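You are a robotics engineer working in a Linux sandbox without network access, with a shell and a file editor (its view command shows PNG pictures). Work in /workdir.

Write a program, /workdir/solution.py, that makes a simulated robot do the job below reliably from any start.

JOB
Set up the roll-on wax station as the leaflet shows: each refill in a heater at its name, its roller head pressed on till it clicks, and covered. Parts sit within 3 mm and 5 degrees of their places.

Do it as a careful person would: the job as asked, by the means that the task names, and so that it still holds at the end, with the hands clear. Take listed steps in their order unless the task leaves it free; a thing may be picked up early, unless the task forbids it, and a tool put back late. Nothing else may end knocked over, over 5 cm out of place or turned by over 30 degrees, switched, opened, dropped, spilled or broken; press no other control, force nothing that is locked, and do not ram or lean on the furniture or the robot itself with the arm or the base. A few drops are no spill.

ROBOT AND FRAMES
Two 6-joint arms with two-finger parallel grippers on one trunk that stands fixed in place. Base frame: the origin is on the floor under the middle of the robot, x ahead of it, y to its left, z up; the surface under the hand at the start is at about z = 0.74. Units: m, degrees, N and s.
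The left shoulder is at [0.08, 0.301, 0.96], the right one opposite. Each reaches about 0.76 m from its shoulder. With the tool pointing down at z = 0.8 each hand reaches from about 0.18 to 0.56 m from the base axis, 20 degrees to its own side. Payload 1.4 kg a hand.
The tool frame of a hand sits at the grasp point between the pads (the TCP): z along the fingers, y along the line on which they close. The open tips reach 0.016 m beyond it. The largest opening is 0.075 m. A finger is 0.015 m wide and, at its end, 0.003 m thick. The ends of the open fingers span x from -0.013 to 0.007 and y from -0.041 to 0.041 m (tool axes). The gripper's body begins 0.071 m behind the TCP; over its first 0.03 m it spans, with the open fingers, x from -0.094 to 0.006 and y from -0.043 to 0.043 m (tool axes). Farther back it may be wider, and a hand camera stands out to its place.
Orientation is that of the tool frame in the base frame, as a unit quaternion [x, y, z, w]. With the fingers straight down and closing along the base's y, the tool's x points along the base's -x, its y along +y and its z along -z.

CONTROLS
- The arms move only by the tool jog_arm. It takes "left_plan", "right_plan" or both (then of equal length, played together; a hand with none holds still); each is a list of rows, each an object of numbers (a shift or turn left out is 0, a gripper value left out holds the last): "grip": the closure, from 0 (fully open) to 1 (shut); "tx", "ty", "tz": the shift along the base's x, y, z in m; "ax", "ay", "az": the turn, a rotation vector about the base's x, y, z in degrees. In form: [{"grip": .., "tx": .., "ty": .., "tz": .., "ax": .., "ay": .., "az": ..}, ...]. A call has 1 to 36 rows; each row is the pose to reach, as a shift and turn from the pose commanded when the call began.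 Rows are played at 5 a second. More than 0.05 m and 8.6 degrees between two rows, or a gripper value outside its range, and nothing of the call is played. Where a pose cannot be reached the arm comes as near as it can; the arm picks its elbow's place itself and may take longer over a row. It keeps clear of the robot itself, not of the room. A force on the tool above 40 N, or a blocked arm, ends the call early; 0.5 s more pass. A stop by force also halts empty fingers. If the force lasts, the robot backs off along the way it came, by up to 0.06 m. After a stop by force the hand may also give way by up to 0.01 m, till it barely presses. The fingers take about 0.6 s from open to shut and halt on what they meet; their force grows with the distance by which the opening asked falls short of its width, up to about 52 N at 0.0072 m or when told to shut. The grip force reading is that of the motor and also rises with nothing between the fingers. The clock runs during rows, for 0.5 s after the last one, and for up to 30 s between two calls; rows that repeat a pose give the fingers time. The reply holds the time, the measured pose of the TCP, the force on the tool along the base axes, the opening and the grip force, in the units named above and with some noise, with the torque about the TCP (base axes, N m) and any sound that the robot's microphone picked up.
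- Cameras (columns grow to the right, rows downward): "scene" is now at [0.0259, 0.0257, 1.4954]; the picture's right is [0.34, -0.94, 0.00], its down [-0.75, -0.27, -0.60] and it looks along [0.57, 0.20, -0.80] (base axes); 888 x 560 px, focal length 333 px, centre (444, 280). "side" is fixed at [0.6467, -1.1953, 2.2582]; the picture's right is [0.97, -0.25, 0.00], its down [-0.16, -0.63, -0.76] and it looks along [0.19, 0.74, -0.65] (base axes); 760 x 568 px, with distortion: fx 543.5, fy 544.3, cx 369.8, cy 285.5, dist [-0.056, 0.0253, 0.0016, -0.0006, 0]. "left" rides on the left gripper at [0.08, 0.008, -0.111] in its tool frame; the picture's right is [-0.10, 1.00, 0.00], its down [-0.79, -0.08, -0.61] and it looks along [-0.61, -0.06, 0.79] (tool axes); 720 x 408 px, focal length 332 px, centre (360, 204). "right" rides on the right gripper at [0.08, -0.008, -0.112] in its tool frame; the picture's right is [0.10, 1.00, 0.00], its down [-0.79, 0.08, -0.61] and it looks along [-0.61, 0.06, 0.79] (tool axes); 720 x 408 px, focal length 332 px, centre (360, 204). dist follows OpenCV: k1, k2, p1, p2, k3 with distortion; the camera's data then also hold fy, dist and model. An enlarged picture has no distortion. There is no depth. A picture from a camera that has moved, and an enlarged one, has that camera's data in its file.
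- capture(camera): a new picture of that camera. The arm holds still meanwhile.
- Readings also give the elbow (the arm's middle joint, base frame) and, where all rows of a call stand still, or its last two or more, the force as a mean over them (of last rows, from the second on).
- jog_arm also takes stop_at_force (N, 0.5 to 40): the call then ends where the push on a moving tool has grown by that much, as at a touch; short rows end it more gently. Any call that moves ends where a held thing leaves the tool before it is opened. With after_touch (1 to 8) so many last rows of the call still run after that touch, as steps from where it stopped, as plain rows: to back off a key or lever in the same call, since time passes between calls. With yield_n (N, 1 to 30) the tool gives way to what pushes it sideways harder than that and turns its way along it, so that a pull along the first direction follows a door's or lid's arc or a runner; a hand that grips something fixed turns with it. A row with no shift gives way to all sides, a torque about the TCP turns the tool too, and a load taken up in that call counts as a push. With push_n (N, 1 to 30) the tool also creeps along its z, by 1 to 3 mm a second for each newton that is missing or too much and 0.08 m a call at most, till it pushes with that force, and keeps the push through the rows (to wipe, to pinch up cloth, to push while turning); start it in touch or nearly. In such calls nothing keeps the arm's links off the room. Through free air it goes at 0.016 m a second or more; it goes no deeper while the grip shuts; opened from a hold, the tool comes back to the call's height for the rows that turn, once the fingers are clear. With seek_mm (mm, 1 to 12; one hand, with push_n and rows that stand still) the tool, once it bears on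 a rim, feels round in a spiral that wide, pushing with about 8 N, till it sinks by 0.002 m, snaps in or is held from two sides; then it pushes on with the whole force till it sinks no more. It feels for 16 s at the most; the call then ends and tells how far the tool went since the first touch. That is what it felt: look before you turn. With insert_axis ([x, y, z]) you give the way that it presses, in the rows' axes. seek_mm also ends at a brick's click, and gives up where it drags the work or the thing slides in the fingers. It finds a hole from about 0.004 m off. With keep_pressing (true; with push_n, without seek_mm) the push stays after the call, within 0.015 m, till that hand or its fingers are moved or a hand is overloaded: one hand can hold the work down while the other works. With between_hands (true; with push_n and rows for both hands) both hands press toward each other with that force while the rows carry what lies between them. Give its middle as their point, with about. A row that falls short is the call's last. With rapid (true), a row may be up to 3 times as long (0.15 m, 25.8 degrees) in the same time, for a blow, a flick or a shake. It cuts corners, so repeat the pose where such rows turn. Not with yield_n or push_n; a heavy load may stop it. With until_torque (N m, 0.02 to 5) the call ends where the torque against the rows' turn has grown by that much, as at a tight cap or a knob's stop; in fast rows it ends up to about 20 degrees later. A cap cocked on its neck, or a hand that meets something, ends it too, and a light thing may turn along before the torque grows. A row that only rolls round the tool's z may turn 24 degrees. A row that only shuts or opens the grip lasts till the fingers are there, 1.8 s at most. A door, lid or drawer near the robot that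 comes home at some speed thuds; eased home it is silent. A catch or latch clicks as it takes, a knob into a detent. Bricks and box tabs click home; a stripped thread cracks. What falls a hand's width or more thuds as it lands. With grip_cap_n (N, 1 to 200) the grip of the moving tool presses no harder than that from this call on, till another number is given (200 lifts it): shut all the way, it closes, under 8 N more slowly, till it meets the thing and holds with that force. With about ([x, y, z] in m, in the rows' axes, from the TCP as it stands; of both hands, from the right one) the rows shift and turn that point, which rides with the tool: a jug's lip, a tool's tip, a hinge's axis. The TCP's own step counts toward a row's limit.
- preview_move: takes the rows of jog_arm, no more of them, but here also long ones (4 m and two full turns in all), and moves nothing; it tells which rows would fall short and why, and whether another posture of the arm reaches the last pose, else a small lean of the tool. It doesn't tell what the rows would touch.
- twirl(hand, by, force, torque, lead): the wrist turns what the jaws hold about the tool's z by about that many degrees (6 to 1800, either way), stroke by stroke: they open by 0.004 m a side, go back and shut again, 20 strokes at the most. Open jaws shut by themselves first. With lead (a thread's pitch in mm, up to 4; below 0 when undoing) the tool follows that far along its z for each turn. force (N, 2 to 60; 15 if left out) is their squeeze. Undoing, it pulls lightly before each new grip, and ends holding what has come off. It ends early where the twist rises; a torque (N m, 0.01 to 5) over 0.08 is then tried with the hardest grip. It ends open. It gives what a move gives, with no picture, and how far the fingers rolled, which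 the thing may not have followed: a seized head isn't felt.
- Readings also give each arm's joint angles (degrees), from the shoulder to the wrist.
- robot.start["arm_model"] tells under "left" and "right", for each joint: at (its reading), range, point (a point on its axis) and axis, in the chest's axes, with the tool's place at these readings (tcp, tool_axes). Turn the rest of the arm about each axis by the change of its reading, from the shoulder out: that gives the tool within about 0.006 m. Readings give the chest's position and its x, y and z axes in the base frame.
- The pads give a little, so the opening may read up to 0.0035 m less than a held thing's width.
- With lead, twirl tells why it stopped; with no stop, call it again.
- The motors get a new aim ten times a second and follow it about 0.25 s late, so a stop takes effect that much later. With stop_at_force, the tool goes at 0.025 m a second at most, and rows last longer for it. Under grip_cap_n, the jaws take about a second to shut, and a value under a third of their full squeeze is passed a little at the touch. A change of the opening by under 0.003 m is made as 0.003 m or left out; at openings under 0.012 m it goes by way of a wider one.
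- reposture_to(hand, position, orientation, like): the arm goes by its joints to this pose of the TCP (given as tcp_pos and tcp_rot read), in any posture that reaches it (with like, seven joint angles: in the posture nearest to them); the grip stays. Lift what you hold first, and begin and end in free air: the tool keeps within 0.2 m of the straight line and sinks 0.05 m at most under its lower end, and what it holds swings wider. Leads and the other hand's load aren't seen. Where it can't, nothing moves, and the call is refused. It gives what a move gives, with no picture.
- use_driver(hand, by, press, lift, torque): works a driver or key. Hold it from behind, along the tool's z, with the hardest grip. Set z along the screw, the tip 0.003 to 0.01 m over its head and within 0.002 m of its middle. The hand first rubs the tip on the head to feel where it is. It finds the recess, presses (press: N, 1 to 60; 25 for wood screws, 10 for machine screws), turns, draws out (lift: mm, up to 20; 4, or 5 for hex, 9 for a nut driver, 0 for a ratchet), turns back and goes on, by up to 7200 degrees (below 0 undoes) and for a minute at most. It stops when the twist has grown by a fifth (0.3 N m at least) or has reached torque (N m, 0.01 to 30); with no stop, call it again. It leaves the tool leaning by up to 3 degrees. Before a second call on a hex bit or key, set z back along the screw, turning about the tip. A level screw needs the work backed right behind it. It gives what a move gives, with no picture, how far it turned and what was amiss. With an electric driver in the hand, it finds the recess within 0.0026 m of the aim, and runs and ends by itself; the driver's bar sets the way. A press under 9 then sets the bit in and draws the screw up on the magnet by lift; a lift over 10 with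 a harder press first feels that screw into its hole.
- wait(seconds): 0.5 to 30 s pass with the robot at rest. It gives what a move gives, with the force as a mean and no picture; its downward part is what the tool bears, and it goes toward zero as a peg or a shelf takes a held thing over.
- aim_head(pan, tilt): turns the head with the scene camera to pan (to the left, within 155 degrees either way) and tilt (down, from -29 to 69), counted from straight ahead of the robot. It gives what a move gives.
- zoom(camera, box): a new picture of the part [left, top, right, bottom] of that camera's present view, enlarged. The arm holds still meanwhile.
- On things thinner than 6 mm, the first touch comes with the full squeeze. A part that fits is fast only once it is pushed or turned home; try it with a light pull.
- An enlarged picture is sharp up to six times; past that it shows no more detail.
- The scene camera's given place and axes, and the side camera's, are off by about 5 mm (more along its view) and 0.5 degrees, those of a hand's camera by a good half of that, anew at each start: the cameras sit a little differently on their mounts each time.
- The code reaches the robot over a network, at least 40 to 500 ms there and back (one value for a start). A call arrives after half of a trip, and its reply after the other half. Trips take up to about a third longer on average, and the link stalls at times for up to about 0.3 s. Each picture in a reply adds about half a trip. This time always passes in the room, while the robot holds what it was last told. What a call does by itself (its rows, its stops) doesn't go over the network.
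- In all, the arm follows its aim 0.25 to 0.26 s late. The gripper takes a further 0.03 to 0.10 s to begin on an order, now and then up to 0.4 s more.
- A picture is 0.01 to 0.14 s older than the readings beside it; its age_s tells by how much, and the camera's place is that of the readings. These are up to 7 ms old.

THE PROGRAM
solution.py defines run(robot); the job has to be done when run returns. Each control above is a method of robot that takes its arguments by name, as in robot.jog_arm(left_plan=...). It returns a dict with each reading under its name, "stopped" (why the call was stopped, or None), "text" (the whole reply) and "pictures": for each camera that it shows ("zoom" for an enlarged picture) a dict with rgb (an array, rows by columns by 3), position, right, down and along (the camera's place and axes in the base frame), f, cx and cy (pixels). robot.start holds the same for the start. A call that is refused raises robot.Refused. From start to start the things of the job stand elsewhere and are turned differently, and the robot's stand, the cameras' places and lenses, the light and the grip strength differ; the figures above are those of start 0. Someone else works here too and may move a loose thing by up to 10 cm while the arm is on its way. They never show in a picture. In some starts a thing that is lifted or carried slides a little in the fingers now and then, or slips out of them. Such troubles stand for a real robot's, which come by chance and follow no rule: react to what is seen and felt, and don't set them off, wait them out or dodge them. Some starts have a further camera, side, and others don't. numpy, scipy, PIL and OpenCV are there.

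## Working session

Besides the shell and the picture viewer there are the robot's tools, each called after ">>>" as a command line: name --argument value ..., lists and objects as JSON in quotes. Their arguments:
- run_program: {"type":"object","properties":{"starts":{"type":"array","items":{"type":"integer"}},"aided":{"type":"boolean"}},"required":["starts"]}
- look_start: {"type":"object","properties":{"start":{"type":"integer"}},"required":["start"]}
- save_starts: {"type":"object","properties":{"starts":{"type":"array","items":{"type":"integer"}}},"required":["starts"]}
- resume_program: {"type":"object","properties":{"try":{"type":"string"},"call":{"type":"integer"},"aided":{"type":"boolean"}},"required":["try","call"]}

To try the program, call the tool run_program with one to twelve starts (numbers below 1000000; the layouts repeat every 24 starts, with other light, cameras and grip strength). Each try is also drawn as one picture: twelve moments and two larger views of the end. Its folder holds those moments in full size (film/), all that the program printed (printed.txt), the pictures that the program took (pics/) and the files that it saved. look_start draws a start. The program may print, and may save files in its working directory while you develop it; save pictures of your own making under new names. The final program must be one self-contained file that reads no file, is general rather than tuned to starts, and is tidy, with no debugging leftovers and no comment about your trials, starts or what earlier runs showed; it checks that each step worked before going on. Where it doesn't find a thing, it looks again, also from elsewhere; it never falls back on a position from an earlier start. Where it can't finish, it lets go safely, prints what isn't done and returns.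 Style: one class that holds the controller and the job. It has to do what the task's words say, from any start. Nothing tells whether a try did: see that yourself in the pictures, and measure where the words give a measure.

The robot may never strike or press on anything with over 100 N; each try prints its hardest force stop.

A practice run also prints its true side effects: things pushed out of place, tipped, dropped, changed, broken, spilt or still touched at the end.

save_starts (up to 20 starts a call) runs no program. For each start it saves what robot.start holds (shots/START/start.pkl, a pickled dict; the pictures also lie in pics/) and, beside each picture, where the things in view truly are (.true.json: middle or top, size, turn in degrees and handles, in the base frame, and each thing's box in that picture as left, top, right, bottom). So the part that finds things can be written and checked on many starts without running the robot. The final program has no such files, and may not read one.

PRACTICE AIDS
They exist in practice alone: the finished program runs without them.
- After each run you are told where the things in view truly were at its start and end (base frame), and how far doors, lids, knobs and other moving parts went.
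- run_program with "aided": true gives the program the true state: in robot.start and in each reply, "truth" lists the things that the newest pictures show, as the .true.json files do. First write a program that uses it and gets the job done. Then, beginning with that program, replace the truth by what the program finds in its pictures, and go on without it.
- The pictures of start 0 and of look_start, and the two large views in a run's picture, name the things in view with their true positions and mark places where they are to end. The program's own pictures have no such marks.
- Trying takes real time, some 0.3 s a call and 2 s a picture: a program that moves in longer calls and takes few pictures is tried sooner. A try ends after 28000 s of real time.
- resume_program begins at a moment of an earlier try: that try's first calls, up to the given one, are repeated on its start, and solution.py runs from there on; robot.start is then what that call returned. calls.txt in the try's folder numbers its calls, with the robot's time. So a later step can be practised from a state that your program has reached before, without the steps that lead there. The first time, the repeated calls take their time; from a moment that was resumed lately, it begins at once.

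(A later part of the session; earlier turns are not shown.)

```bash
cd /workdir; ls -la . dev runs; cat dev/lib0.py
```

```text
.:
total 36
drwxr-xr-x  7 agent agent 4096 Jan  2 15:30 .
drwxr-xr-x 22 root  root  4096 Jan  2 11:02 ..
drwxr-xr-x  3 agent agent 4096 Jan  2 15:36 dev
drwxr-xr-x  2 agent agent 4096 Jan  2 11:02 pics
drwxr-xr-x 10 agent agent 4096 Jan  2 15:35 runs
drwxr-xr-x 26 agent agent 4096 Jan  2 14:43 shots
-rw-r--r--  1 agent agent 1311 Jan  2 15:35 solution.py
drwxr-xr-x  3 agent agent 4096 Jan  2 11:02 start0

dev:
total 268484
drwxr-xr-x 3 agent agent      4096 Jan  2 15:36 .
drwxr-xr-x 7 agent agent      4096 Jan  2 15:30 ..
-rw-r--r-- 1 agent agent 274846789 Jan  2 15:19 L0.pkl
drwxr-xr-x 2 agent agent      4096 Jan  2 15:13 __pycache__
-rw-r--r-- 1 agent agent      3715 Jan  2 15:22 bundle.py
-rw-r--r-- 1 agent agent      3321 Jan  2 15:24 bundle2.py
-rw-r--r-- 1 agent agent      1489 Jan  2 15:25 dim.json
-rw-r--r-- 1 agent agent      1656 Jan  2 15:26 fkfit.py
-rw-r--r-- 1 agent agent       959 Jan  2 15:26 fkfit2.py
-rw-r--r-- 1 agent agent      1318 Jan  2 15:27 fkfit3.py
-rw-r--r-- 1 agent agent      1696 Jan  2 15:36 gripview.py
-rw-r--r-- 1 agent agent       992 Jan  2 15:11 kinfit.py
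-rw-r--r-- 1 agent agent      4430 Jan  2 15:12 lib0.py
-rw-r--r-- 1 agent agent       690 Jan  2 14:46 ls.py
-rw-r--r-- 1 agent agent       523 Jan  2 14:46 mont.py
-rw-r--r-- 1 agent agent      1594 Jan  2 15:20 show.py
-rw-r--r-- 1 agent agent      7124 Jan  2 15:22 vis0.py

runs:
total 40
drwxr-xr-x 10 agent agent 4096 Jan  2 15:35 .
drwxr-xr-x  7 agent agent 4096 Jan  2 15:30 ..
drwxr-xr-x  4 agent agent 4096 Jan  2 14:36 002_start0
drwxr-xr-x  4 agent agent 4096 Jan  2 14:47 004_start0
drwxr-xr-x  4 agent agent 4096 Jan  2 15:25 005_start0
drwxr-xr-x  4 agent agent 4096 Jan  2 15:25 005_start27
drwxr-xr-x  4 agent agent 4096 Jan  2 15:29 006_start0
drwxr-xr-x  4 agent agent 4096 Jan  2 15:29 006_start27
drwxr-xr-x  4 agent agent 4096 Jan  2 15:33 007_start0
drwxr-xr-x  4 agent agent 4096 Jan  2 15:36 008_start0
import numpy as np, pickle
from scipy.spatial.transform import Rotation as Ro
SIDE={'left':1,'right':-1}
def rot(v): 
    v=np.asarray(v,float); return Ro.from_rotvec(v.reshape(-1,3)).as_matrix().reshape(v.shape[:-1]+(3,3))
def pose(R=np.eye(3),p=(0,0,0)):
    R=np.asarray(R);p=np.asarray(p,float)
    T=np.zeros(np.broadcast_shapes(R.shape[:-2],p.shape[:-1])+(4,4));T[...,:3,:3]=R;T[...,:3,3]=p;T[...,3,3]=1;return T
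def turn(ax,a):
    a=np.asarray(a,float);T=np.zeros(a.shape+(4,4));T[...,3,3]=T[...,ax,ax]=1
    i,j=(ax+1)%3,(ax+2)%3
    T[...,i,i]=T[...,j,j]=np.cos(a);T[...,j,i]=np.sin(a);T[...,i,j]=-np.sin(a);return T
def shift(x,y,z): return pose(p=(x,y,z))
inv=np.linalg.inv
AX=[2,1,1,1,0,2]
LINK=[None,(0.02,0,0),(0,0,0.264),(0.245,0,0.06),(0,0,-0.074),(0,0,0)]
TOOL=pose(np.diag([-1.,1,-1]),(-0.044,0,-0.1663))
LO=np.radians([-140,-88,-88,-178,-88,-118]);HI=np.radians([140,118,85,-2,88,118])
def frames(h,q):
    q=np.asarray(q);T=shift(0.06,0.3*SIDE[h],0.96);out=[]
    for j in range(6):
        if j:T=T@shift(*LINK[j])
        T=T@turn(AX[j],q[...,j]);out.append(T)
    return out+[T@TOOL]
def fk(h,q): return frames(h,q)[-1]
def ik(h,T):
    W=T@inv(TOOL);p=W[...,:3,3]-[0.06,0.3*SIDE[h],0.96]
    a0=np.arctan2(p[...,1],p[...,0]);R=turn(2,-a0)@W
    pitch=np.arctan2(R[...,0,2],R[...,2,2]);a4=-np.arcsin(np.clip(R[...,1,2],-1,1));a5=np.arctan2(R[...,1,0],R[...,1,1])
    r=np.hypot(p[...,0],p[...,1])-0.02+0.074*np.sin(pitch);z=p[...,2]+0.074*np.cos(pitch)
    l1,l2=0.264,np.hypot(0.245,0.06);d=np.hypot(r,z)
    c=(d*d-l1*l1-l2*l2)/(2*l1*l2);b=np.arccos(np.clip(c,-1,1))
    a1=np.arctan2(r,z)-np.arctan2(l2*np.sin(b),l1+l2*np.cos(b));a2=b-np.arctan2(0.245,0.06)
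    q=np.stack([a0,a1,a2,pitch-a1-a2,a4,a5],-1)
    m=np.minimum(np.minimum(q-LO,HI-q).min(-1),np.where(abs(c)<1,b,-1))
    return q,m
def joints(h,r):
    a=np.array(r[h+'_joint angles']);s=SIDE[h]
    return np.radians([-s*a[0],a[1],a[3]-90,a[4]-90,s*(a[5]-90),s*a[6]])
def tcp(h,r): return pose(Ro.from_quat(r[h+'_tcp_rot']).as_matrix(),r[h+'_tcp_pos'])
def campose(c):
    U,_,V=np.linalg.svd(np.array([c['right'],c['down'],c['along']]).T);return pose(U@V,c['position'])
def mount(h):
    s=SIDE[h]
    return campose(dict(right=[-0.098*s,0.9952,0],down=[-0.7867,-0.0773*s,-0.6125],along=[-0.6096,-0.06*s,0.7905],position=[0.0803,0.0071*s,-0.1123]))
def diff(A,B): return np.r_[A[:3,3]-B[:3,3],Ro.from_matrix(A[:3,:3]@B[:3,:3].T).as_rotvec()]
def toolpose(p,yaw=0,tilt=0,side=0,roll=0):
    T=turn(2,np.radians(yaw))@turn(1,-np.radians(tilt))@turn(0,np.radians(side))@turn(2,np.radians(roll))@pose(np.diag([-1.,1,-1]));T[:3,3]=p;return T
class Bot:
    def __init__(s,robot):
        s.r=robot;s.last=robot.start;s.cmd={};s.log=[];s.n=0
        for h in SIDE: s.cmd[h]=tcp(h,s.last)
    def repost(s,h,T):
        s.last=s.r.reposture_to(hand=h,position=T[:3,3].tolist(),orientation=Ro.from_matrix(T[:3,:3]).as_quat().tolist());s.cmd[h]=T;s.n+=1
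    def rows(s,h,Ts,grip=None,**k):
        for i in range(0,len(Ts),36):
            rows=[]
            for T in Ts[i:i+36]:
                d=diff(T,s.cmd[h]);row=dict(zip(('tx','ty','tz','ax','ay','az'),map(float,np.r_[d[:3],np.degrees(d[3:])])))
                if grip is not None: row['grip']=grip
                rows.append(row)
            s.last=s.r.jog_arm(**{h+'_plan':rows},**k);s.cmd[h]=T;s.n+=1
        return s.last
    def line(s,h,T,step=0.03,hold=0,**k):
        d=diff(T,s.cmd[h]);n=int(max(1,np.ceil(max(np.linalg.norm(d[:3])/step,np.linalg.norm(d[3:])/0.12))))
        A=s.cmd[h]
        return s.rows(h,[pose(rot(d[3:]*f)@A[:3,:3],A[:3,3]+f*d[:3]) for f in np.arange(1,n+1)/n]+[T]*hold,**k)
    def go(s,h,T,**k):
        q0=ik(h,s.cmd[h])[0];q1=ik(h,T)[0];n=1
        while True:
            Ts=fk(h,q0+np.linspace(0,1,n+1)[:,None]*(q1-q0))
            D=np.array([diff(a,b) for a,b in zip(Ts[1:],Ts)])
            if np.linalg.norm(D[:,:3],axis=1).max()<0.04 and np.linalg.norm(D[:,3:],axis=1).max()<0.14:break
            n+=1
        return s.rows(h,list(Ts[1:]),**k)
    def pic(s,cam,box=None,tag=''):
        r=s.r.capture(camera=cam) if box is None else s.r.zoom(camera=cam,box=[int(b) for b in box]);s.n+=1
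        c=list(r['pictures'].values())[0]
        s.log.append(dict(cam=cam,tag=tag,n=s.n,pic=c,read={k:v for k,v in s.last.items() if k not in('pictures','text')},cmd=dict(s.cmd)))
        return c
    def save(s):pickle.dump(s.log,open('log.pkl','wb'))
```

```bash
cd /workdir; cat dev/vis0.py; cat dev/dim.json; cat dev/ls.py; cat dev/show.py; cat dev/mont.py
```

```text
import numpy as np, cv2
from lib0 import *
from types import SimpleNamespace as NS
def unit(v): return v/(np.linalg.norm(v,axis=-1,keepdims=True)+1e-12)
def ring(a,b,r,z,x=0,y=0,k=3):
    """rounded rectangle a x b at height z"""
    t=(np.arange(4)[:,None]+np.linspace(0,1,k+1 if r else 1))*np.pi/2
    sx,sy=np.array([[1],[-1],[-1],[1]]),np.array([[1],[1],[-1],[-1]])
    return np.stack([x+sx*(a/2-r)+r*np.cos(t),y+sy*(b/2-r)+r*np.sin(t),z+0*t],-1).reshape(-1,3)
def disc(r,z,x=0,y=0,n=16):
    t=np.arange(n)*2*np.pi/n;return np.stack([x+r*np.cos(t),y+r*np.sin(t),z+0*t],-1)
def upright(P,s):
    """(x,y,z) drawn flat -> on the face whose normal is s*y"""
    return np.stack([-s*P[:,0],s*P[:,2],P[:,1]],-1)
def loft(rings):
    R=np.array(rings,float);N=np.roll(R,-1,1)
    side=unit(np.cross(N[1:]-R[:-1],R[1:]-N[:-1]))
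    caps=unit(np.cross(R-R.mean(1,keepdims=True),N-R).sum(1))
    F=np.concatenate([np.broadcast_to(-caps[0],R[:1].shape),side,np.broadcast_to(caps[-1],R[:1].shape)])
    E=np.concatenate([np.stack([R,N,F[:-1],F[1:]],2).reshape(-1,4,3),np.stack([R[:-1],R[1:],side,np.roll(side,1,1)],2).reshape(-1,4,3)])
    n=np.vstack([side.reshape(-1,3),-caps[:1],caps[-1:]])
    return E,np.c_[n,(R.reshape(-1,3)@n.T).max(0)]
def mark(P):
    N=np.roll(P,-1,0);n=np.broadcast_to(unit(np.cross(P-P.mean(0),N-P).sum(0)),P.shape)
    return np.stack([P,N,n,n],1)
def shape(solids,marks=(),step=2.0,counts=None):
    L=[loft(s) for s in solids];G=[e for e,_ in L]+[mark(m) for m in marks];E=np.concatenate(G)
    d=E[:,1]-E[:,0];ln=np.linalg.norm(d,axis=1)
    if counts is None: counts=np.maximum(np.round(ln/step),ln>0.5).astype(int)
    i=np.repeat(np.arange(len(E)),counts);f=np.concatenate([(np.arange(c)+.5)/c for c in counts if c])
    dot=(E[i,2]*E[i,3]).sum(1)
    V=np.vstack([np.reshape(s,(-1,3)) for s in solids])/1000
    return NS(p=(E[i,0]+f[:,None]*d[i])/1000,t=unit(d)[i],n1=E[i,2],n2=E[i,3],sharp=(dot<0.6)|(i>=sum(len(e) for e,_ in L)),edge=i,grp=np.repeat(np.arange(len(G)),[len(g) for g in G])[i],
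              hulls=[h/[1,1,1,1000] for _,h in L],counts=counts,verts=V,mid=(V.min(0)+V.max(0))/2,half=np.ptp(V,axis=0)/2)
DIM=dict(
 dock=dict(a=260,b=96,r=12,h=38,pa=61,pb=37,py=6,pitch=85,dx=-25,dy=-30,dr=5.4),
 sleeve=dict(a=59,b=35,r=5,h=100,ia=51.5,ib=27.5,ir=1.5,wa=12,wb=44,wr=3,wz=58,sa=44,sb=5,sz=91),
 refill=dict(a=49,b=25,r=3,h=112,c=1.5,na=36,nb=14,nr=2,nh=119),
 cover=dict(a=49,b=25,r=1,h=24),
 head=dict(a=48,b=24,r=2,h=9,fa=49,fb=25,fh=12,ha=40,hb=16,hz=17,hh=24,t0=40,t1=29,t2=18,l0=36,l1=24,l2=11,rr=5,rz=25,sa=37,sb=15.5))
def build(kind,D=None,counts=None):
    base='head' if kind.startswith('head') else kind
    d=NS(**(D or DIM[base]))
    if kind=='dock':
        S=[[ring(d.a,d.b,d.r,z,k=6) for z in (0,d.h)]]
        M=[ring(d.pa,d.pb,0,d.h,i*d.pitch,d.py) for i in(-1,0,1)]+[disc(d.dr,d.h,i*d.pitch+d.dx,d.dy,8) for i in (-1,0,1)]
        return shape(S,M,3.0,counts)
    if kind=='sleeve':
        S=[[ring(d.a,d.b,d.r,z,k=4) for z in (0,d.h)]]
        M=[ring(d.ia,d.ib,d.ir,d.h,k=1)]+[upright(m,s) for s in (1,-1) for m in (ring(d.wa,d.wb,d.wr,d.b/2,0,d.wz,2),ring(d.sa,d.sb,0,d.b/2,0,d.sz))]
        return shape(S,M,2.0,counts)
    if kind=='refill':
        S=[[ring(d.a-2*c,d.b-2*c,d.r-c*.5,z) for c,z in ((0,0),(0,d.h-d.c),(d.c*.3,d.h-d.c*.3),(d.c,d.h))],[ring(d.na,d.nb,d.nr,z) for z in (d.h,d.nh)]]
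        return shape(S,[],2.0,counts)
    if kind=='cover':
        return shape([[ring(d.a,d.b,0,z) for z in (0,d.h)]],[],1.5,counts)
    k=kind[-1];top=getattr(d,'t'+k);l=getattr(d,'l'+k)
    S=[[ring(d.a,d.b,d.r,z) for z in (0,d.h)],[ring(d.fa,d.fb,d.r,z) for z in (d.h,d.fh)],
       [ring(a,d.hb,0,z) for a,z in ((d.ha,d.fh),(d.ha,d.hz),(top,d.hh))],[disc(d.rr,x,0,d.rz)[:,[2,0,1]] for x in(-l/2,l/2)]]
    return shape(S,[ring(d.sa,d.sb,0,0)[::-1]],1.2,counts)
def apply(T,P): return P@T[:3,:3].T+T[:3,3]
def hidden(hull,eye,P,slack=2e-4):
    """segment eye->P passes through convex hull"""
    a=hull[:,:3]@eye-hull[:,3]+slack;b=P@hull[:,:3].T-hull[:,3]+slack
    with np.errstate(divide='ignore',invalid='ignore'): t=a/(a-b)
    return ~((a>0)&(b>0)).any(1)&(np.where(a>0,t,0).max(1)<np.where(b>0,t,1).min(1))
def visible(m,M,others=()):
    eye=inv(M)[:3,3];v=unit(eye-m.p);f1=(v*m.n1).sum(1);f2=(v*m.n2).sum(1)
    i=np.flatnonzero((f1*f2<0)|(m.sharp&(np.minimum(f1,f2)>0.1)))
    for h in m.hulls if len(m.hulls)>1 else (): i=i[~hidden(h,eye,m.p[i])]
    for o,O in others:
        B=inv(O)
        for h in o.hulls: i=i[~hidden(h,B[:3,3],apply(B@M,m.p[i]),-8e-4)]
    return i
def project(c,P): return c['f']*P[...,:2]/P[...,2:]+[c['cx']-.5,c['cy']-.5]
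def outline(c,m,M,i):
    P=apply(M,m.p[i]);t=m.t[i]@M[:3,:3].T
    d=t[:,:2]-P[:,:2]/P[:,2:]*t[:,2:]
    return P,project(c,P),unit(d)[:,::-1]*[1,-1]
def prepare(c):
    if 'lab' not in c:
        x=np.log(c['rgb'].astype('f4')+25)
        c['lab']=cv2.GaussianBlur(x@np.array([[.3,1.0,.4],[.5,-1.0,.4],[.2,0,-.8]],'f4'),(0,0),0.7)
    return c['lab']
def profiles(c,u,n,R):
    lab=prepare(c);d=np.arange(-R-2,R+3)
    G=0
    for s in (-1.5,0,1.5):
        X=((u+s*n[:,::-1]*[1,-1])[:,None]+d[:,None]*n[:,None]).astype('f4')
        G=G+cv2.remap(lab,X[...,0],X[...,1],cv2.INTER_LINEAR,borderMode=cv2.BORDER_REPLICATE)/3
    g=np.linalg.norm(G[:,2:]-G[:,:-2],axis=2)
    a,b,e=g[:,:-2],g[:,1:-1],g[:,2:]
    peak=(b>a)&(b>=e)
    off=d[2:-2]+np.where(peak,0.5*(a-e)/np.minimum(a-2*b+e,-1e-9),0)
    return off,np.where(peak,b*b/(b*b+0.06**2)*(0.5+0.5*b/(b+.25)),0)*(b>0.02)
def inside(c,u,m=4):
    h,w=c['rgb'].shape[:2];return (u[:,0]>m)&(u[:,0]<w-m)&(u[:,1]>m)&(u[:,1]<h-m)
def jac(c,P,n,pivot):
    g=c['f']/P[:,2:]*np.c_[n,-(n*P[:,:2]).sum(1)/P[:,2]]
    return np.c_[g,np.cross(P-pivot,g)]
def moved(M,x,pivot):
    R=rot(x[3:]);return pose(R,pivot+x[:3]-R@pivot)@M
def soft(off,s,at,sig):
    w=s*np.exp(-0.5*((off-at[:,None])/sig)**2);W=w.sum(1)
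    return (w*off).sum(1)/(W+1e-9),W/(W+0.15)
def response(c,spread):
    lab=prepare(c);gx=cv2.Sobel(lab,-1,1,0)/4;gy=cv2.Sobel(lab,-1,0,1)/4
    xx,yy,xy=[cv2.GaussianBlur(v.sum(2),(0,0),0.8) for v in (gx*gx,gy*gy,gx*gy)]
    e=xx+yy+0.07**2;out=[]
    for a in np.arange(8)*np.pi/4:
        r=np.maximum(((xx-yy)*np.cos(a)+2*xy*np.sin(a))/e,0)**2
        out.append(cv2.GaussianBlur(r.astype('f4'),(0,0),spread))
    return np.array(out)
def draw(c,items,scale=1):
    im=cv2.resize(c['rgb'],None,fx=scale,fy=scale,interpolation=cv2.INTER_CUBIC)
    for m,M,oth in items:
        i=visible(m,M,oth);P,u,n=outline(c,m,M,i)
        for p in (u[P[:,2]>0.02]+.5)*scale-.5:
            if abs(p).max()<1e4: cv2.circle(im,(int(p[0]*16),int(p[1]*16)),10,(255,0,0),-1,cv2.LINE_AA,4)
    return im
def kind_of(name):
    for k,v in (('dock','dock'),('sleeve','sleeve'),('refill','refill'),('cover','cover'),('wide','head0'),('medium','head1'),('narrow','head2')):
        if k in name: return v
def truth_poses(t):
    h=t['size'][2]/2;a=np.radians(t['tilt']);Y=shift(*t['centre'])@turn(2,np.radians(t['yaw']))
    if t['tilt']==0: return [Y@shift(0,0,-h)]
    return [Y@turn(ax,s*a)@shift(0,0,-h) for ax,s in ((0,1),(0,-1),(1,1),(1,-1))]
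{"dock": {"a": 260, "b": 95.60145733906646, "r": 12.01755121751976, "h": 38, "pa": 60.48910174326457, "pb": 36.49466125346929, "py": 5.935745513305001, "pitch": 84.9545651641054, "dx": -24.937951238171042, "dy": -29.917707442107893, "dr": 5.560766490215063}, "sleeve": {"a": 59.08569540901095, "b": 35.10405452668566, "r": 5.827044531475918, "h": 99.31871504547193, "ia": 50.244237449489496, "ib": 26.239138635137575, "ir": 0.8107219861786089, "wa": 13.416380283934236, "wb": 43.91868142697682, "wr": 2.349631572961798, "wz": 59.370162205437374, "sa": 43.81317698151483, "sb": 5.717757809652053, "sz": 89.52426802356973}, "refill": {"a": 48.614640246938464, "b": 24.710775712461587, "r": 2.434821756174167, "h": 110.98711332761118, "c": 2.3740016550567598, "na": 35.80250109699581, "nb": 14.714641063197211, "nr": 1.3220177658429704, "nh": 117.62096927599127}, "cover": {"a": 48.428513451066, "b": 24.675215111935458, "r": 1, "h": 23.542370303865066}, "head": {"a": 48.76393324426754, "b": 24.76597800331353, "r": 2.2691352005303713, "h": 8.110326663407735, "fa": 49.06293085278142, "fb": 24.889275562854284, "fh": 11.442374885868812, "ha": 40.573842639526056, "hb": 16.286503355810883, "hz": 16.88037830533551, "hh": 23.55615275206722, "t0": 39.66034274950755, "t1": 28.05703360104961, "t2": 16.600388927501324, "l0": 36.06872340063387, "l1": 24.2109927609496, "l2": 12.05014542882378, "rr": 5.532167752658813, "rz": 24.379325574781525, "sa": 37.07176273348965, "sb": 15.960317696335927}}import pickle, json, glob, sys
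import numpy as np
for s in map(int,sys.argv[1:]):
    d=pickle.load(open(f'shots/{s}/start.pkl','rb'))
    T={}
    for f in glob.glob(f'shots/{s}/pics/*.true.json'):
        for t in json.load(open(f))['things']:
            T[(t['name'],tuple(t['centre']))]=t
    print('---',s, list(d['pictures']), d.get('head pan, tilt'), d['left_tcp_pos'], d['right_tcp_pos'], d['chest position'], d['pictures']['scene']['position'], d['pictures']['scene']['f'],d['pictures']['scene']['rgb'].shape, d['pictures']['left']['f'])
    for k,t in sorted(T.items()):
        print('  ',t['name'][:14],t['centre'],t['yaw'],t['tilt'], t['size'] if 'dock' in t['name'] else '')
import sys,pickle,cv2,numpy as np
def mont(ims,cols,w,out,labels=None):
    ims=[cv2.resize(i,(w,int(i.shape[0]*w/i.shape[1])),interpolation=cv2.INTER_AREA) for i in ims]
    h=max(i.shape[0] for i in ims);rows=(len(ims)+cols-1)//cols
    M=np.zeros((rows*h,cols*w,3),np.uint8)
    for k,i in enumerate(ims):
        i=np.ascontiguousarray(i)
        if labels: cv2.putText(i,str(labels[k]),(3,14),0,0.45,(255,255,0),1)
        M[k//cols*h:k//cols*h+i.shape[0],k%cols*w:k%cols*w+w]=i
    cv2.imwrite(out,M[...,::-1])
import json
def loadpic(f):
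    c=json.load(open(f.replace('.png','.json')));c['rgb']=cv2.imread(f)[...,::-1].copy();return c
def rectify(c,M,o,u,v,ur,vr,s,grid=0.01):
    """M: object in camera; plane o+a*u+b*v; s px per m"""
    a=np.arange(ur[0],ur[1],1/s);b=np.arange(vr[1],vr[0],-1/s);A,B=np.meshgrid(a,b)
    P=(np.array(o)+A[...,None]*np.array(u)+B[...,None]*np.array(v))@M[:3,:3].T+M[:3,3]
    im=cv2.remap(c['rgb'],(c['f']*P[...,0]/P[...,2]+c['cx']-.5).astype('f4'),(c['f']*P[...,1]/P[...,2]+c['cy']-.5).astype('f4'),cv2.INTER_CUBIC)
    ov=im.copy()
    for g in np.arange(np.ceil(ur[0]/grid),ur[1]/grid):
        x=int(round((g*grid-ur[0])*s));cv2.line(ov,(x,0),(x,len(b)),(255,0,0) if g==0 else (255,255,0),1);cv2.putText(im,str(int(round(g*grid*1000))),(x+1,len(b)-3),0,0.35,(255,0,0))
    for g in np.arange(np.ceil(vr[0]/grid),vr[1]/grid):
        y=int(round((vr[1]-g*grid)*s));cv2.line(ov,(0,y),(len(a),y),(255,0,0) if g==0 else (255,255,0),1);cv2.putText(im,str(int(round(g*grid*1000))),(1,y-1),0,0.35,(255,0,0))
    return cv2.addWeighted(im,0.75,ov,0.25,0)
import sys, cv2, numpy as np
out=sys.argv[1]; cols=int(sys.argv[2]); w=int(sys.argv[3])
ims=[cv2.imread(f) for f in sys.argv[4:]]
ims=[cv2.resize(i,(w,int(i.shape[0]*w/i.shape[1])),interpolation=cv2.INTER_AREA) for i in ims]
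h=max(i.shape[0] for i in ims)
rows=(len(ims)+cols-1)//cols
M=np.zeros((rows*h,cols*w,3),np.uint8)
for k,i in enumerate(ims):
    cv2.putText(i,'/'.join(sys.argv[4+k].split('/')[-3:])[-32:],(3,14),0,0.45,(0,255,255),1)
    M[k//cols*h:k//cols*h+i.shape[0],k%cols*w:k%cols*w+w]=i
cv2.imwrite(out,M)
```

View /workdir/start0/pics/000_scene.png

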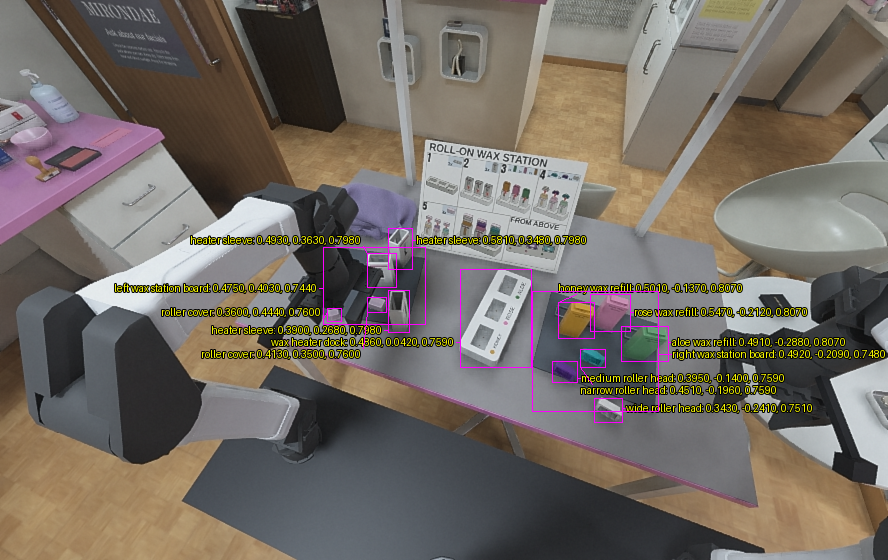

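View /workdir/start0/pics/000_side.png

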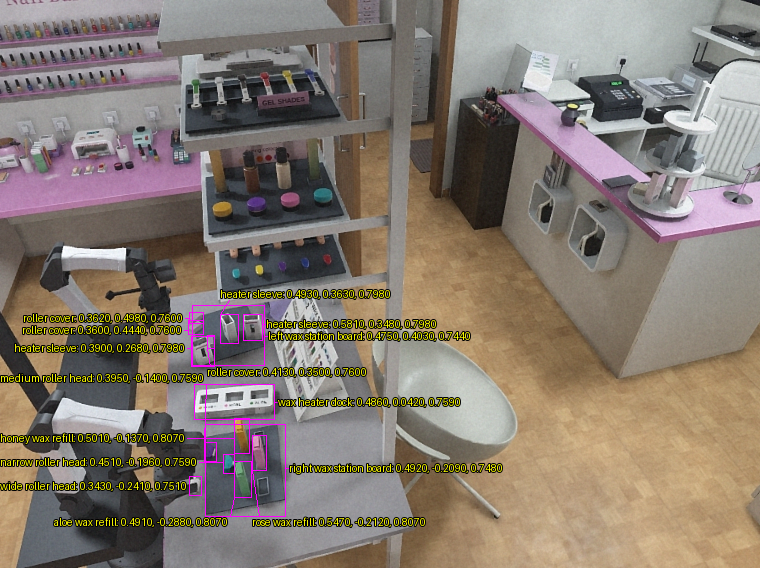

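```bash
cd /workdir; python3 dev/ls.py 0 1 2 3 | cut -c1-220; cat dev/fkfit2.py dev/fkfit3.py; ls runs/008_start0/pics runs/008_start0; cat solution.py
```

```text
--- 0 ['scene', 'right', 'left', 'side'] [19.6, 53.0] [0.24, 0.3066, 0.9698] [0.3107, -0.366, 0.9666] [-0.0, 0.0002, 0.9602] [0.0259 0.0257 1.4954] 333.2 (560, 888, 3) 332.3
   aloe wax refil [0.491, -0.288, 0.807] -84.0 0 
   heater sleeve [0.39, 0.268, 0.798] -162.0 0 
   heater sleeve [0.493, 0.363, 0.798] -71.0 0 
   heater sleeve [0.581, 0.348, 0.798] 172.0 0 
   honey wax refi [0.501, -0.137, 0.807] -88.0 0 
   left wax stati [0.475, 0.403, 0.744] -80.0 0 
   medium roller  [0.395, -0.14, 0.759] 75.0 108 
   narrow roller  [0.451, -0.196, 0.759] 83.0 108 
   right wax stat [0.492, -0.209, 0.748] -93.0 0 
   roller cover [0.36, 0.444, 0.76] 39.0 0 
   roller cover [0.362, 0.498, 0.76] -136.0 0 
   roller cover [0.413, 0.35, 0.76] -91.0 0 
   rose wax refil [0.547, -0.212, 0.807] -93.0 0 
   wax heater doc [0.486, 0.042, 0.759] -8.0 0 [0.26, 0.096, 0.038]
   wide roller he [0.343, -0.241, 0.751] 76.0 108 
--- 1 ['scene', 'right', 'left', 'side'] [-11.4, 61.0] [0.3001, 0.1482, 1.0294] [0.272, -0.4502, 1.0019] [0.0001, -0.0, 0.9599] [ 0.0199 -0.0133  1.4853] 406.7 (560, 888, 3) 332.3
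   aloe wax refil [0.553, -0.456, 0.807] -101.0 0 
   heater sleeve [0.465, 0.336, 0.798] -57.0 0 
   heater sleeve [0.51, 0.22, 0.798] 14.0 0 
   heater sleeve [0.691, 0.293, 0.769] 101.0 76 
   honey wax refi [0.573, -0.293, 0.807] -77.0 0 
   left wax stati [0.516, 0.211, 0.744] -89.0 0 
   medium roller  [0.455, -0.328, 0.759] 51.0 108 
   narrow roller  [0.403, -0.41, 0.753] -38.0 121 
   right wax stat [0.539, -0.388, 0.748] -77.0 0 
   roller cover [0.407, 0.356, 0.757] 77.0 12 
   roller cover [0.415, 0.117, 0.76] -29.0 0 
   roller cover [0.418, 0.238, 0.76] 80.0 0 
   rose wax refil [0.549, -0.369, 0.807] 121.0 0 
   wax heater doc [0.543, -0.067, 0.759] -1.0 0 [0.26, 0.096, 0.038]
   wide roller he [0.442, -0.473, 0.759] 30.0 108 
--- 2 ['scene', 'right', 'left', 'side'] [15.5, 66.3] [0.3261, 0.2769, 0.9962] [0.2982, -0.3961, 0.9939] [0.0001, 0.0, 0.9601] [0.0123 0.0162 1.4794] 331.8 (560, 888, 3) 332.3
   aloe wax refil [0.468, -0.363, 0.807] 165.0 0 
   heater sleeve [0.288, 0.374, 0.757] 116.0 90 
   heater sleeve [0.389, 0.237, 0.798] -24.0 0 
   heater sleeve [0.522, 0.237, 0.798] -29.0 0 
   honey wax refi [0.566, -0.245, 0.807] 81.0 0 
   left wax stati [0.491, 0.327, 0.744] -84.0 0 
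   medium roller  [0.448, -0.245, 0.759] -179.0 108 
   narrow roller  [0.347, -0.292, 0.757] 172.0 108 
   right wax stat [0.471, -0.311, 0.748] -99.0 0 
   roller cover [0.393, 0.322, 0.76] 127.0 0 
   roller cover [0.451, 0.237, 0.76] -84.0 0 
   roller cover [0.513, 0.43, 0.76] -30.0 0 
   rose wax refil [0.525, -0.319, 0.807] -99.0 0 
   wax heater doc [0.456, 0.041, 0.759] 42.0 0 [0.26, 0.096, 0.038]
   wide roller he [0.362, -0.366, 0.759] 53.0 108 
--- 3 ['scene', 'right', 'left', 'side'] None [0.2288, 0.4978, 1.0182] [0.2876, -0.4172, 0.9687] [-0.0001, 0.0, 0.9601] [ 1.2739 -1.4593  1.4897] 500.9 (560, 888, 3) 332.3
   aloe wax refil [0.526, -0.355, 0.807] -123.0 0 
   heater sleeve [0.334, 0.305, 0.757] 96.0 90 
   heater sleeve [0.53, 0.344, 0.798] 80.0 0 
   heater sleeve [0.628, 0.374, 0.798] -54.0 0 
   honey wax refi [0.584, -0.233, 0.807] -94.0 0 
   medium roller  [0.479, -0.226, 0.763] -94.0 0 
   narrow roller  [0.433, -0.283, 0.759] 87.0 108 
   right wax stat [0.523, -0.314, 0.748] -94.0 0 
   roller cover [0.45, 0.191, 0.76] 10.0 0 
   roller cover [0.455, 0.42, 0.76] -126.0 0 
   roller cover [0.51, 0.283, 0.76] -175.0 0 
   rose wax refil [0.578, -0.318, 0.807] -94.0 0 
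   wax heater doc [0.535, -0.019, 0.759] -155.0 0 [0.26, 0.096, 0.038]
   wide roller he [0.394, -0.382, 0.753] -100.0 143 
from bundle import *
from scipy.optimize import least_squares
def grav(h,q):
    F=frames(h,q);masses=[(1,(0,0,.13),.9),(2,(.12,0,.04),1.0),(3,(0,0,-.04),.45),(4,(0,0,-.01),.4),(5,(0,0,-.08),.75)]
    t=np.zeros(6)
    for j in range(6):
        for k,p,m in masses:
            if k>=j: t[j]+=F[j][:3,AX[j]]@np.cross(apply(F[k],np.array([p]))[0]-F[j][:3,3],[0,0,-9.8*m])
    return t
def jacobian(h,q):
    F=frames(h,q);return np.array([np.r_[np.cross(F[j][:3,AX[j]],F[6][:3,3]-F[j][:3,3]),F[j][:3,AX[j]]] for j in range(6)]).T
if __name__=='__main__':
  for run in sys.argv[1:]:
    F=pickle.load(open(run+'/fit.pkl','rb'))
    for h in SIDE:
        V=[v for v in F['views'] if v['h']==h]
        for v in V:
            T0=v['C0']@inv(mount(h));T=v['C']@inv(mount(h));q=ik(h,T0)[0];d=diff(T,T0)
            if run.endswith('t0'): print(h[0],np.round(np.degrees(q)),'dp',d[:3]*1000,'rot(tool)',np.degrees(T0[:3,:3].T@d[3:]),'dq',np.degrees(ik(h,T)[0]-q))
from fkfit2 import *
for run in sys.argv[1:]:
    F=pickle.load(open(run+'/fit.pkl','rb'))
    for h in SIDE:
        V=[v for v in F['views'] if v['h']==h]
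        for v in V: v['q']=ik(h,v['C0']@inv(mount(h)))[0];v['tau']=grav(h,v['q']);v['e']=ik(h,v['cmd'])[0]-v['q']
        for name,use in (('off+base+mount',[]),('+compl',[1]),('+sign',[2]),('+compl+sign',[1,2]),('+scale',[3]),('+fric',[4]),('+baserot',[5]),('c+s+fric',[1,2,4])):
            def res(x):
                X=x.reshape(7,6);out=[]
                for v in V:
                    q=v['q']+X[0]+(1 in use)*X[1]*v['tau']+(2 in use)*X[2]*np.tanh(v['tau']/0.1)*[0,0,0,1,1,0]+(3 in use)*X[3]*v['q']+(4 in use)*X[4]*v['e']*50
                    d=diff(v['C'],pose(rot(X[6,3:]*(5 in use)),X[6,:3])@fk(h,q)@mount(h)@pose(rot(X[5,3:]),X[5,:3]));out.append(d*[1000,1000,1000,57.3*4,57.3*4,57.3*4])
                return np.r_[np.concatenate(out),x[:30]*10,x[30:33]*100,x[33:36]*30,x[36:]*10]
            s=least_squares(res,np.zeros(42));r=s.fun[:6*len(V)].reshape(-1,6);X=s.x.reshape(7,6)
            print(run[-7:],h,name,'rms',np.sqrt((r**2).mean(0))/[1,1,1,4,4,4])
            if name in('+compl+sign',): print('   off',np.degrees(X[0]),'compl',np.degrees(X[1]),'sign',np.degrees(X[2,3:5]),'mount',X[5,:3]*1000,np.degrees(X[5,3:]),'base',X[6,:3]*1000)
runs/008_start0:
calls.txt
film
film.png
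log.pkl
pics
printed.txt
solution.py
start.pkl

runs/008_start0/pics:
000_left.json
000_left.png
000_right.json
000_right.png
000_scene.json
000_scene.png
000_side.json
000_side.png
007_scene.json
007_scene.png
008_zoom.json
008_zoom.png
009_zoom.json
009_zoom.png
013_zoom.json
013_zoom.png
017_zoom.json
017_zoom.png
021_zoom.json
021_zoom.png
025_zoom.json
025_zoom.png
import sys;sys.path.insert(0,'/workdir/dev')
from lib0 import *
def unit(v): return v/np.linalg.norm(v)
def run(robot):
    b=Bot(robot)
    pickle.dump(robot.start,open('start.pkl','wb'))
    park={h:toolpose([0.2,0.52*SIDE[h],1.0],yaw=50*SIDE[h]) for h in SIDE}
    for h in SIDE: b.repost(h,toolpose([0.3,0.35*SIDE[h],1.0],tilt=10)); b.go(h,park[h])
    b.last=robot.aim_head(pan=0,tilt=45)
    c=b.pic('scene',tag='full');C=campose(c)
    b.pic('scene',[300,180,700,432],tag='calib')
    b.pic('scene',[330,160,530,286],tag='leaflet')
    p=np.array([0.45,0.03,1.08]);d=unit(p-C[:3,3])
    for ax,sg,g in ((1,1,0),(1,-1,0.6),(0,1,0),(0,-1,0),(0,1,0.65)):
        best=None
        for a in np.radians(np.arange(0,360,5)):
            e1=unit(np.cross(d,[0,0,1]));e2=np.cross(d,e1);z=np.cos(a)*e1+np.sin(a)*e2
            R=np.array([np.cross(sg*d,z),sg*d,z]).T if ax==1 else np.array([sg*d,np.cross(z,sg*d),z]).T
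            T=pose(R,p+0.06*z);q,m=ik('right',T)
            if best is None or m>best[0]: best=(m,T)
        print(ax,sg,best[0])
        if best[0]<0.02: continue
        T=best[1];b.go('right',T,grip=g);b.last=robot.wait(seconds=.5)
        v=(inv(C)@T@[-0.01,0,-0.11,1])[:3];u=c['f']*v[:2]/v[2]+[444,280]
        b.pic('scene',[u[0]-160,u[1]-101,u[0]+160,u[1]+101],tag='head')
    b.save()
```

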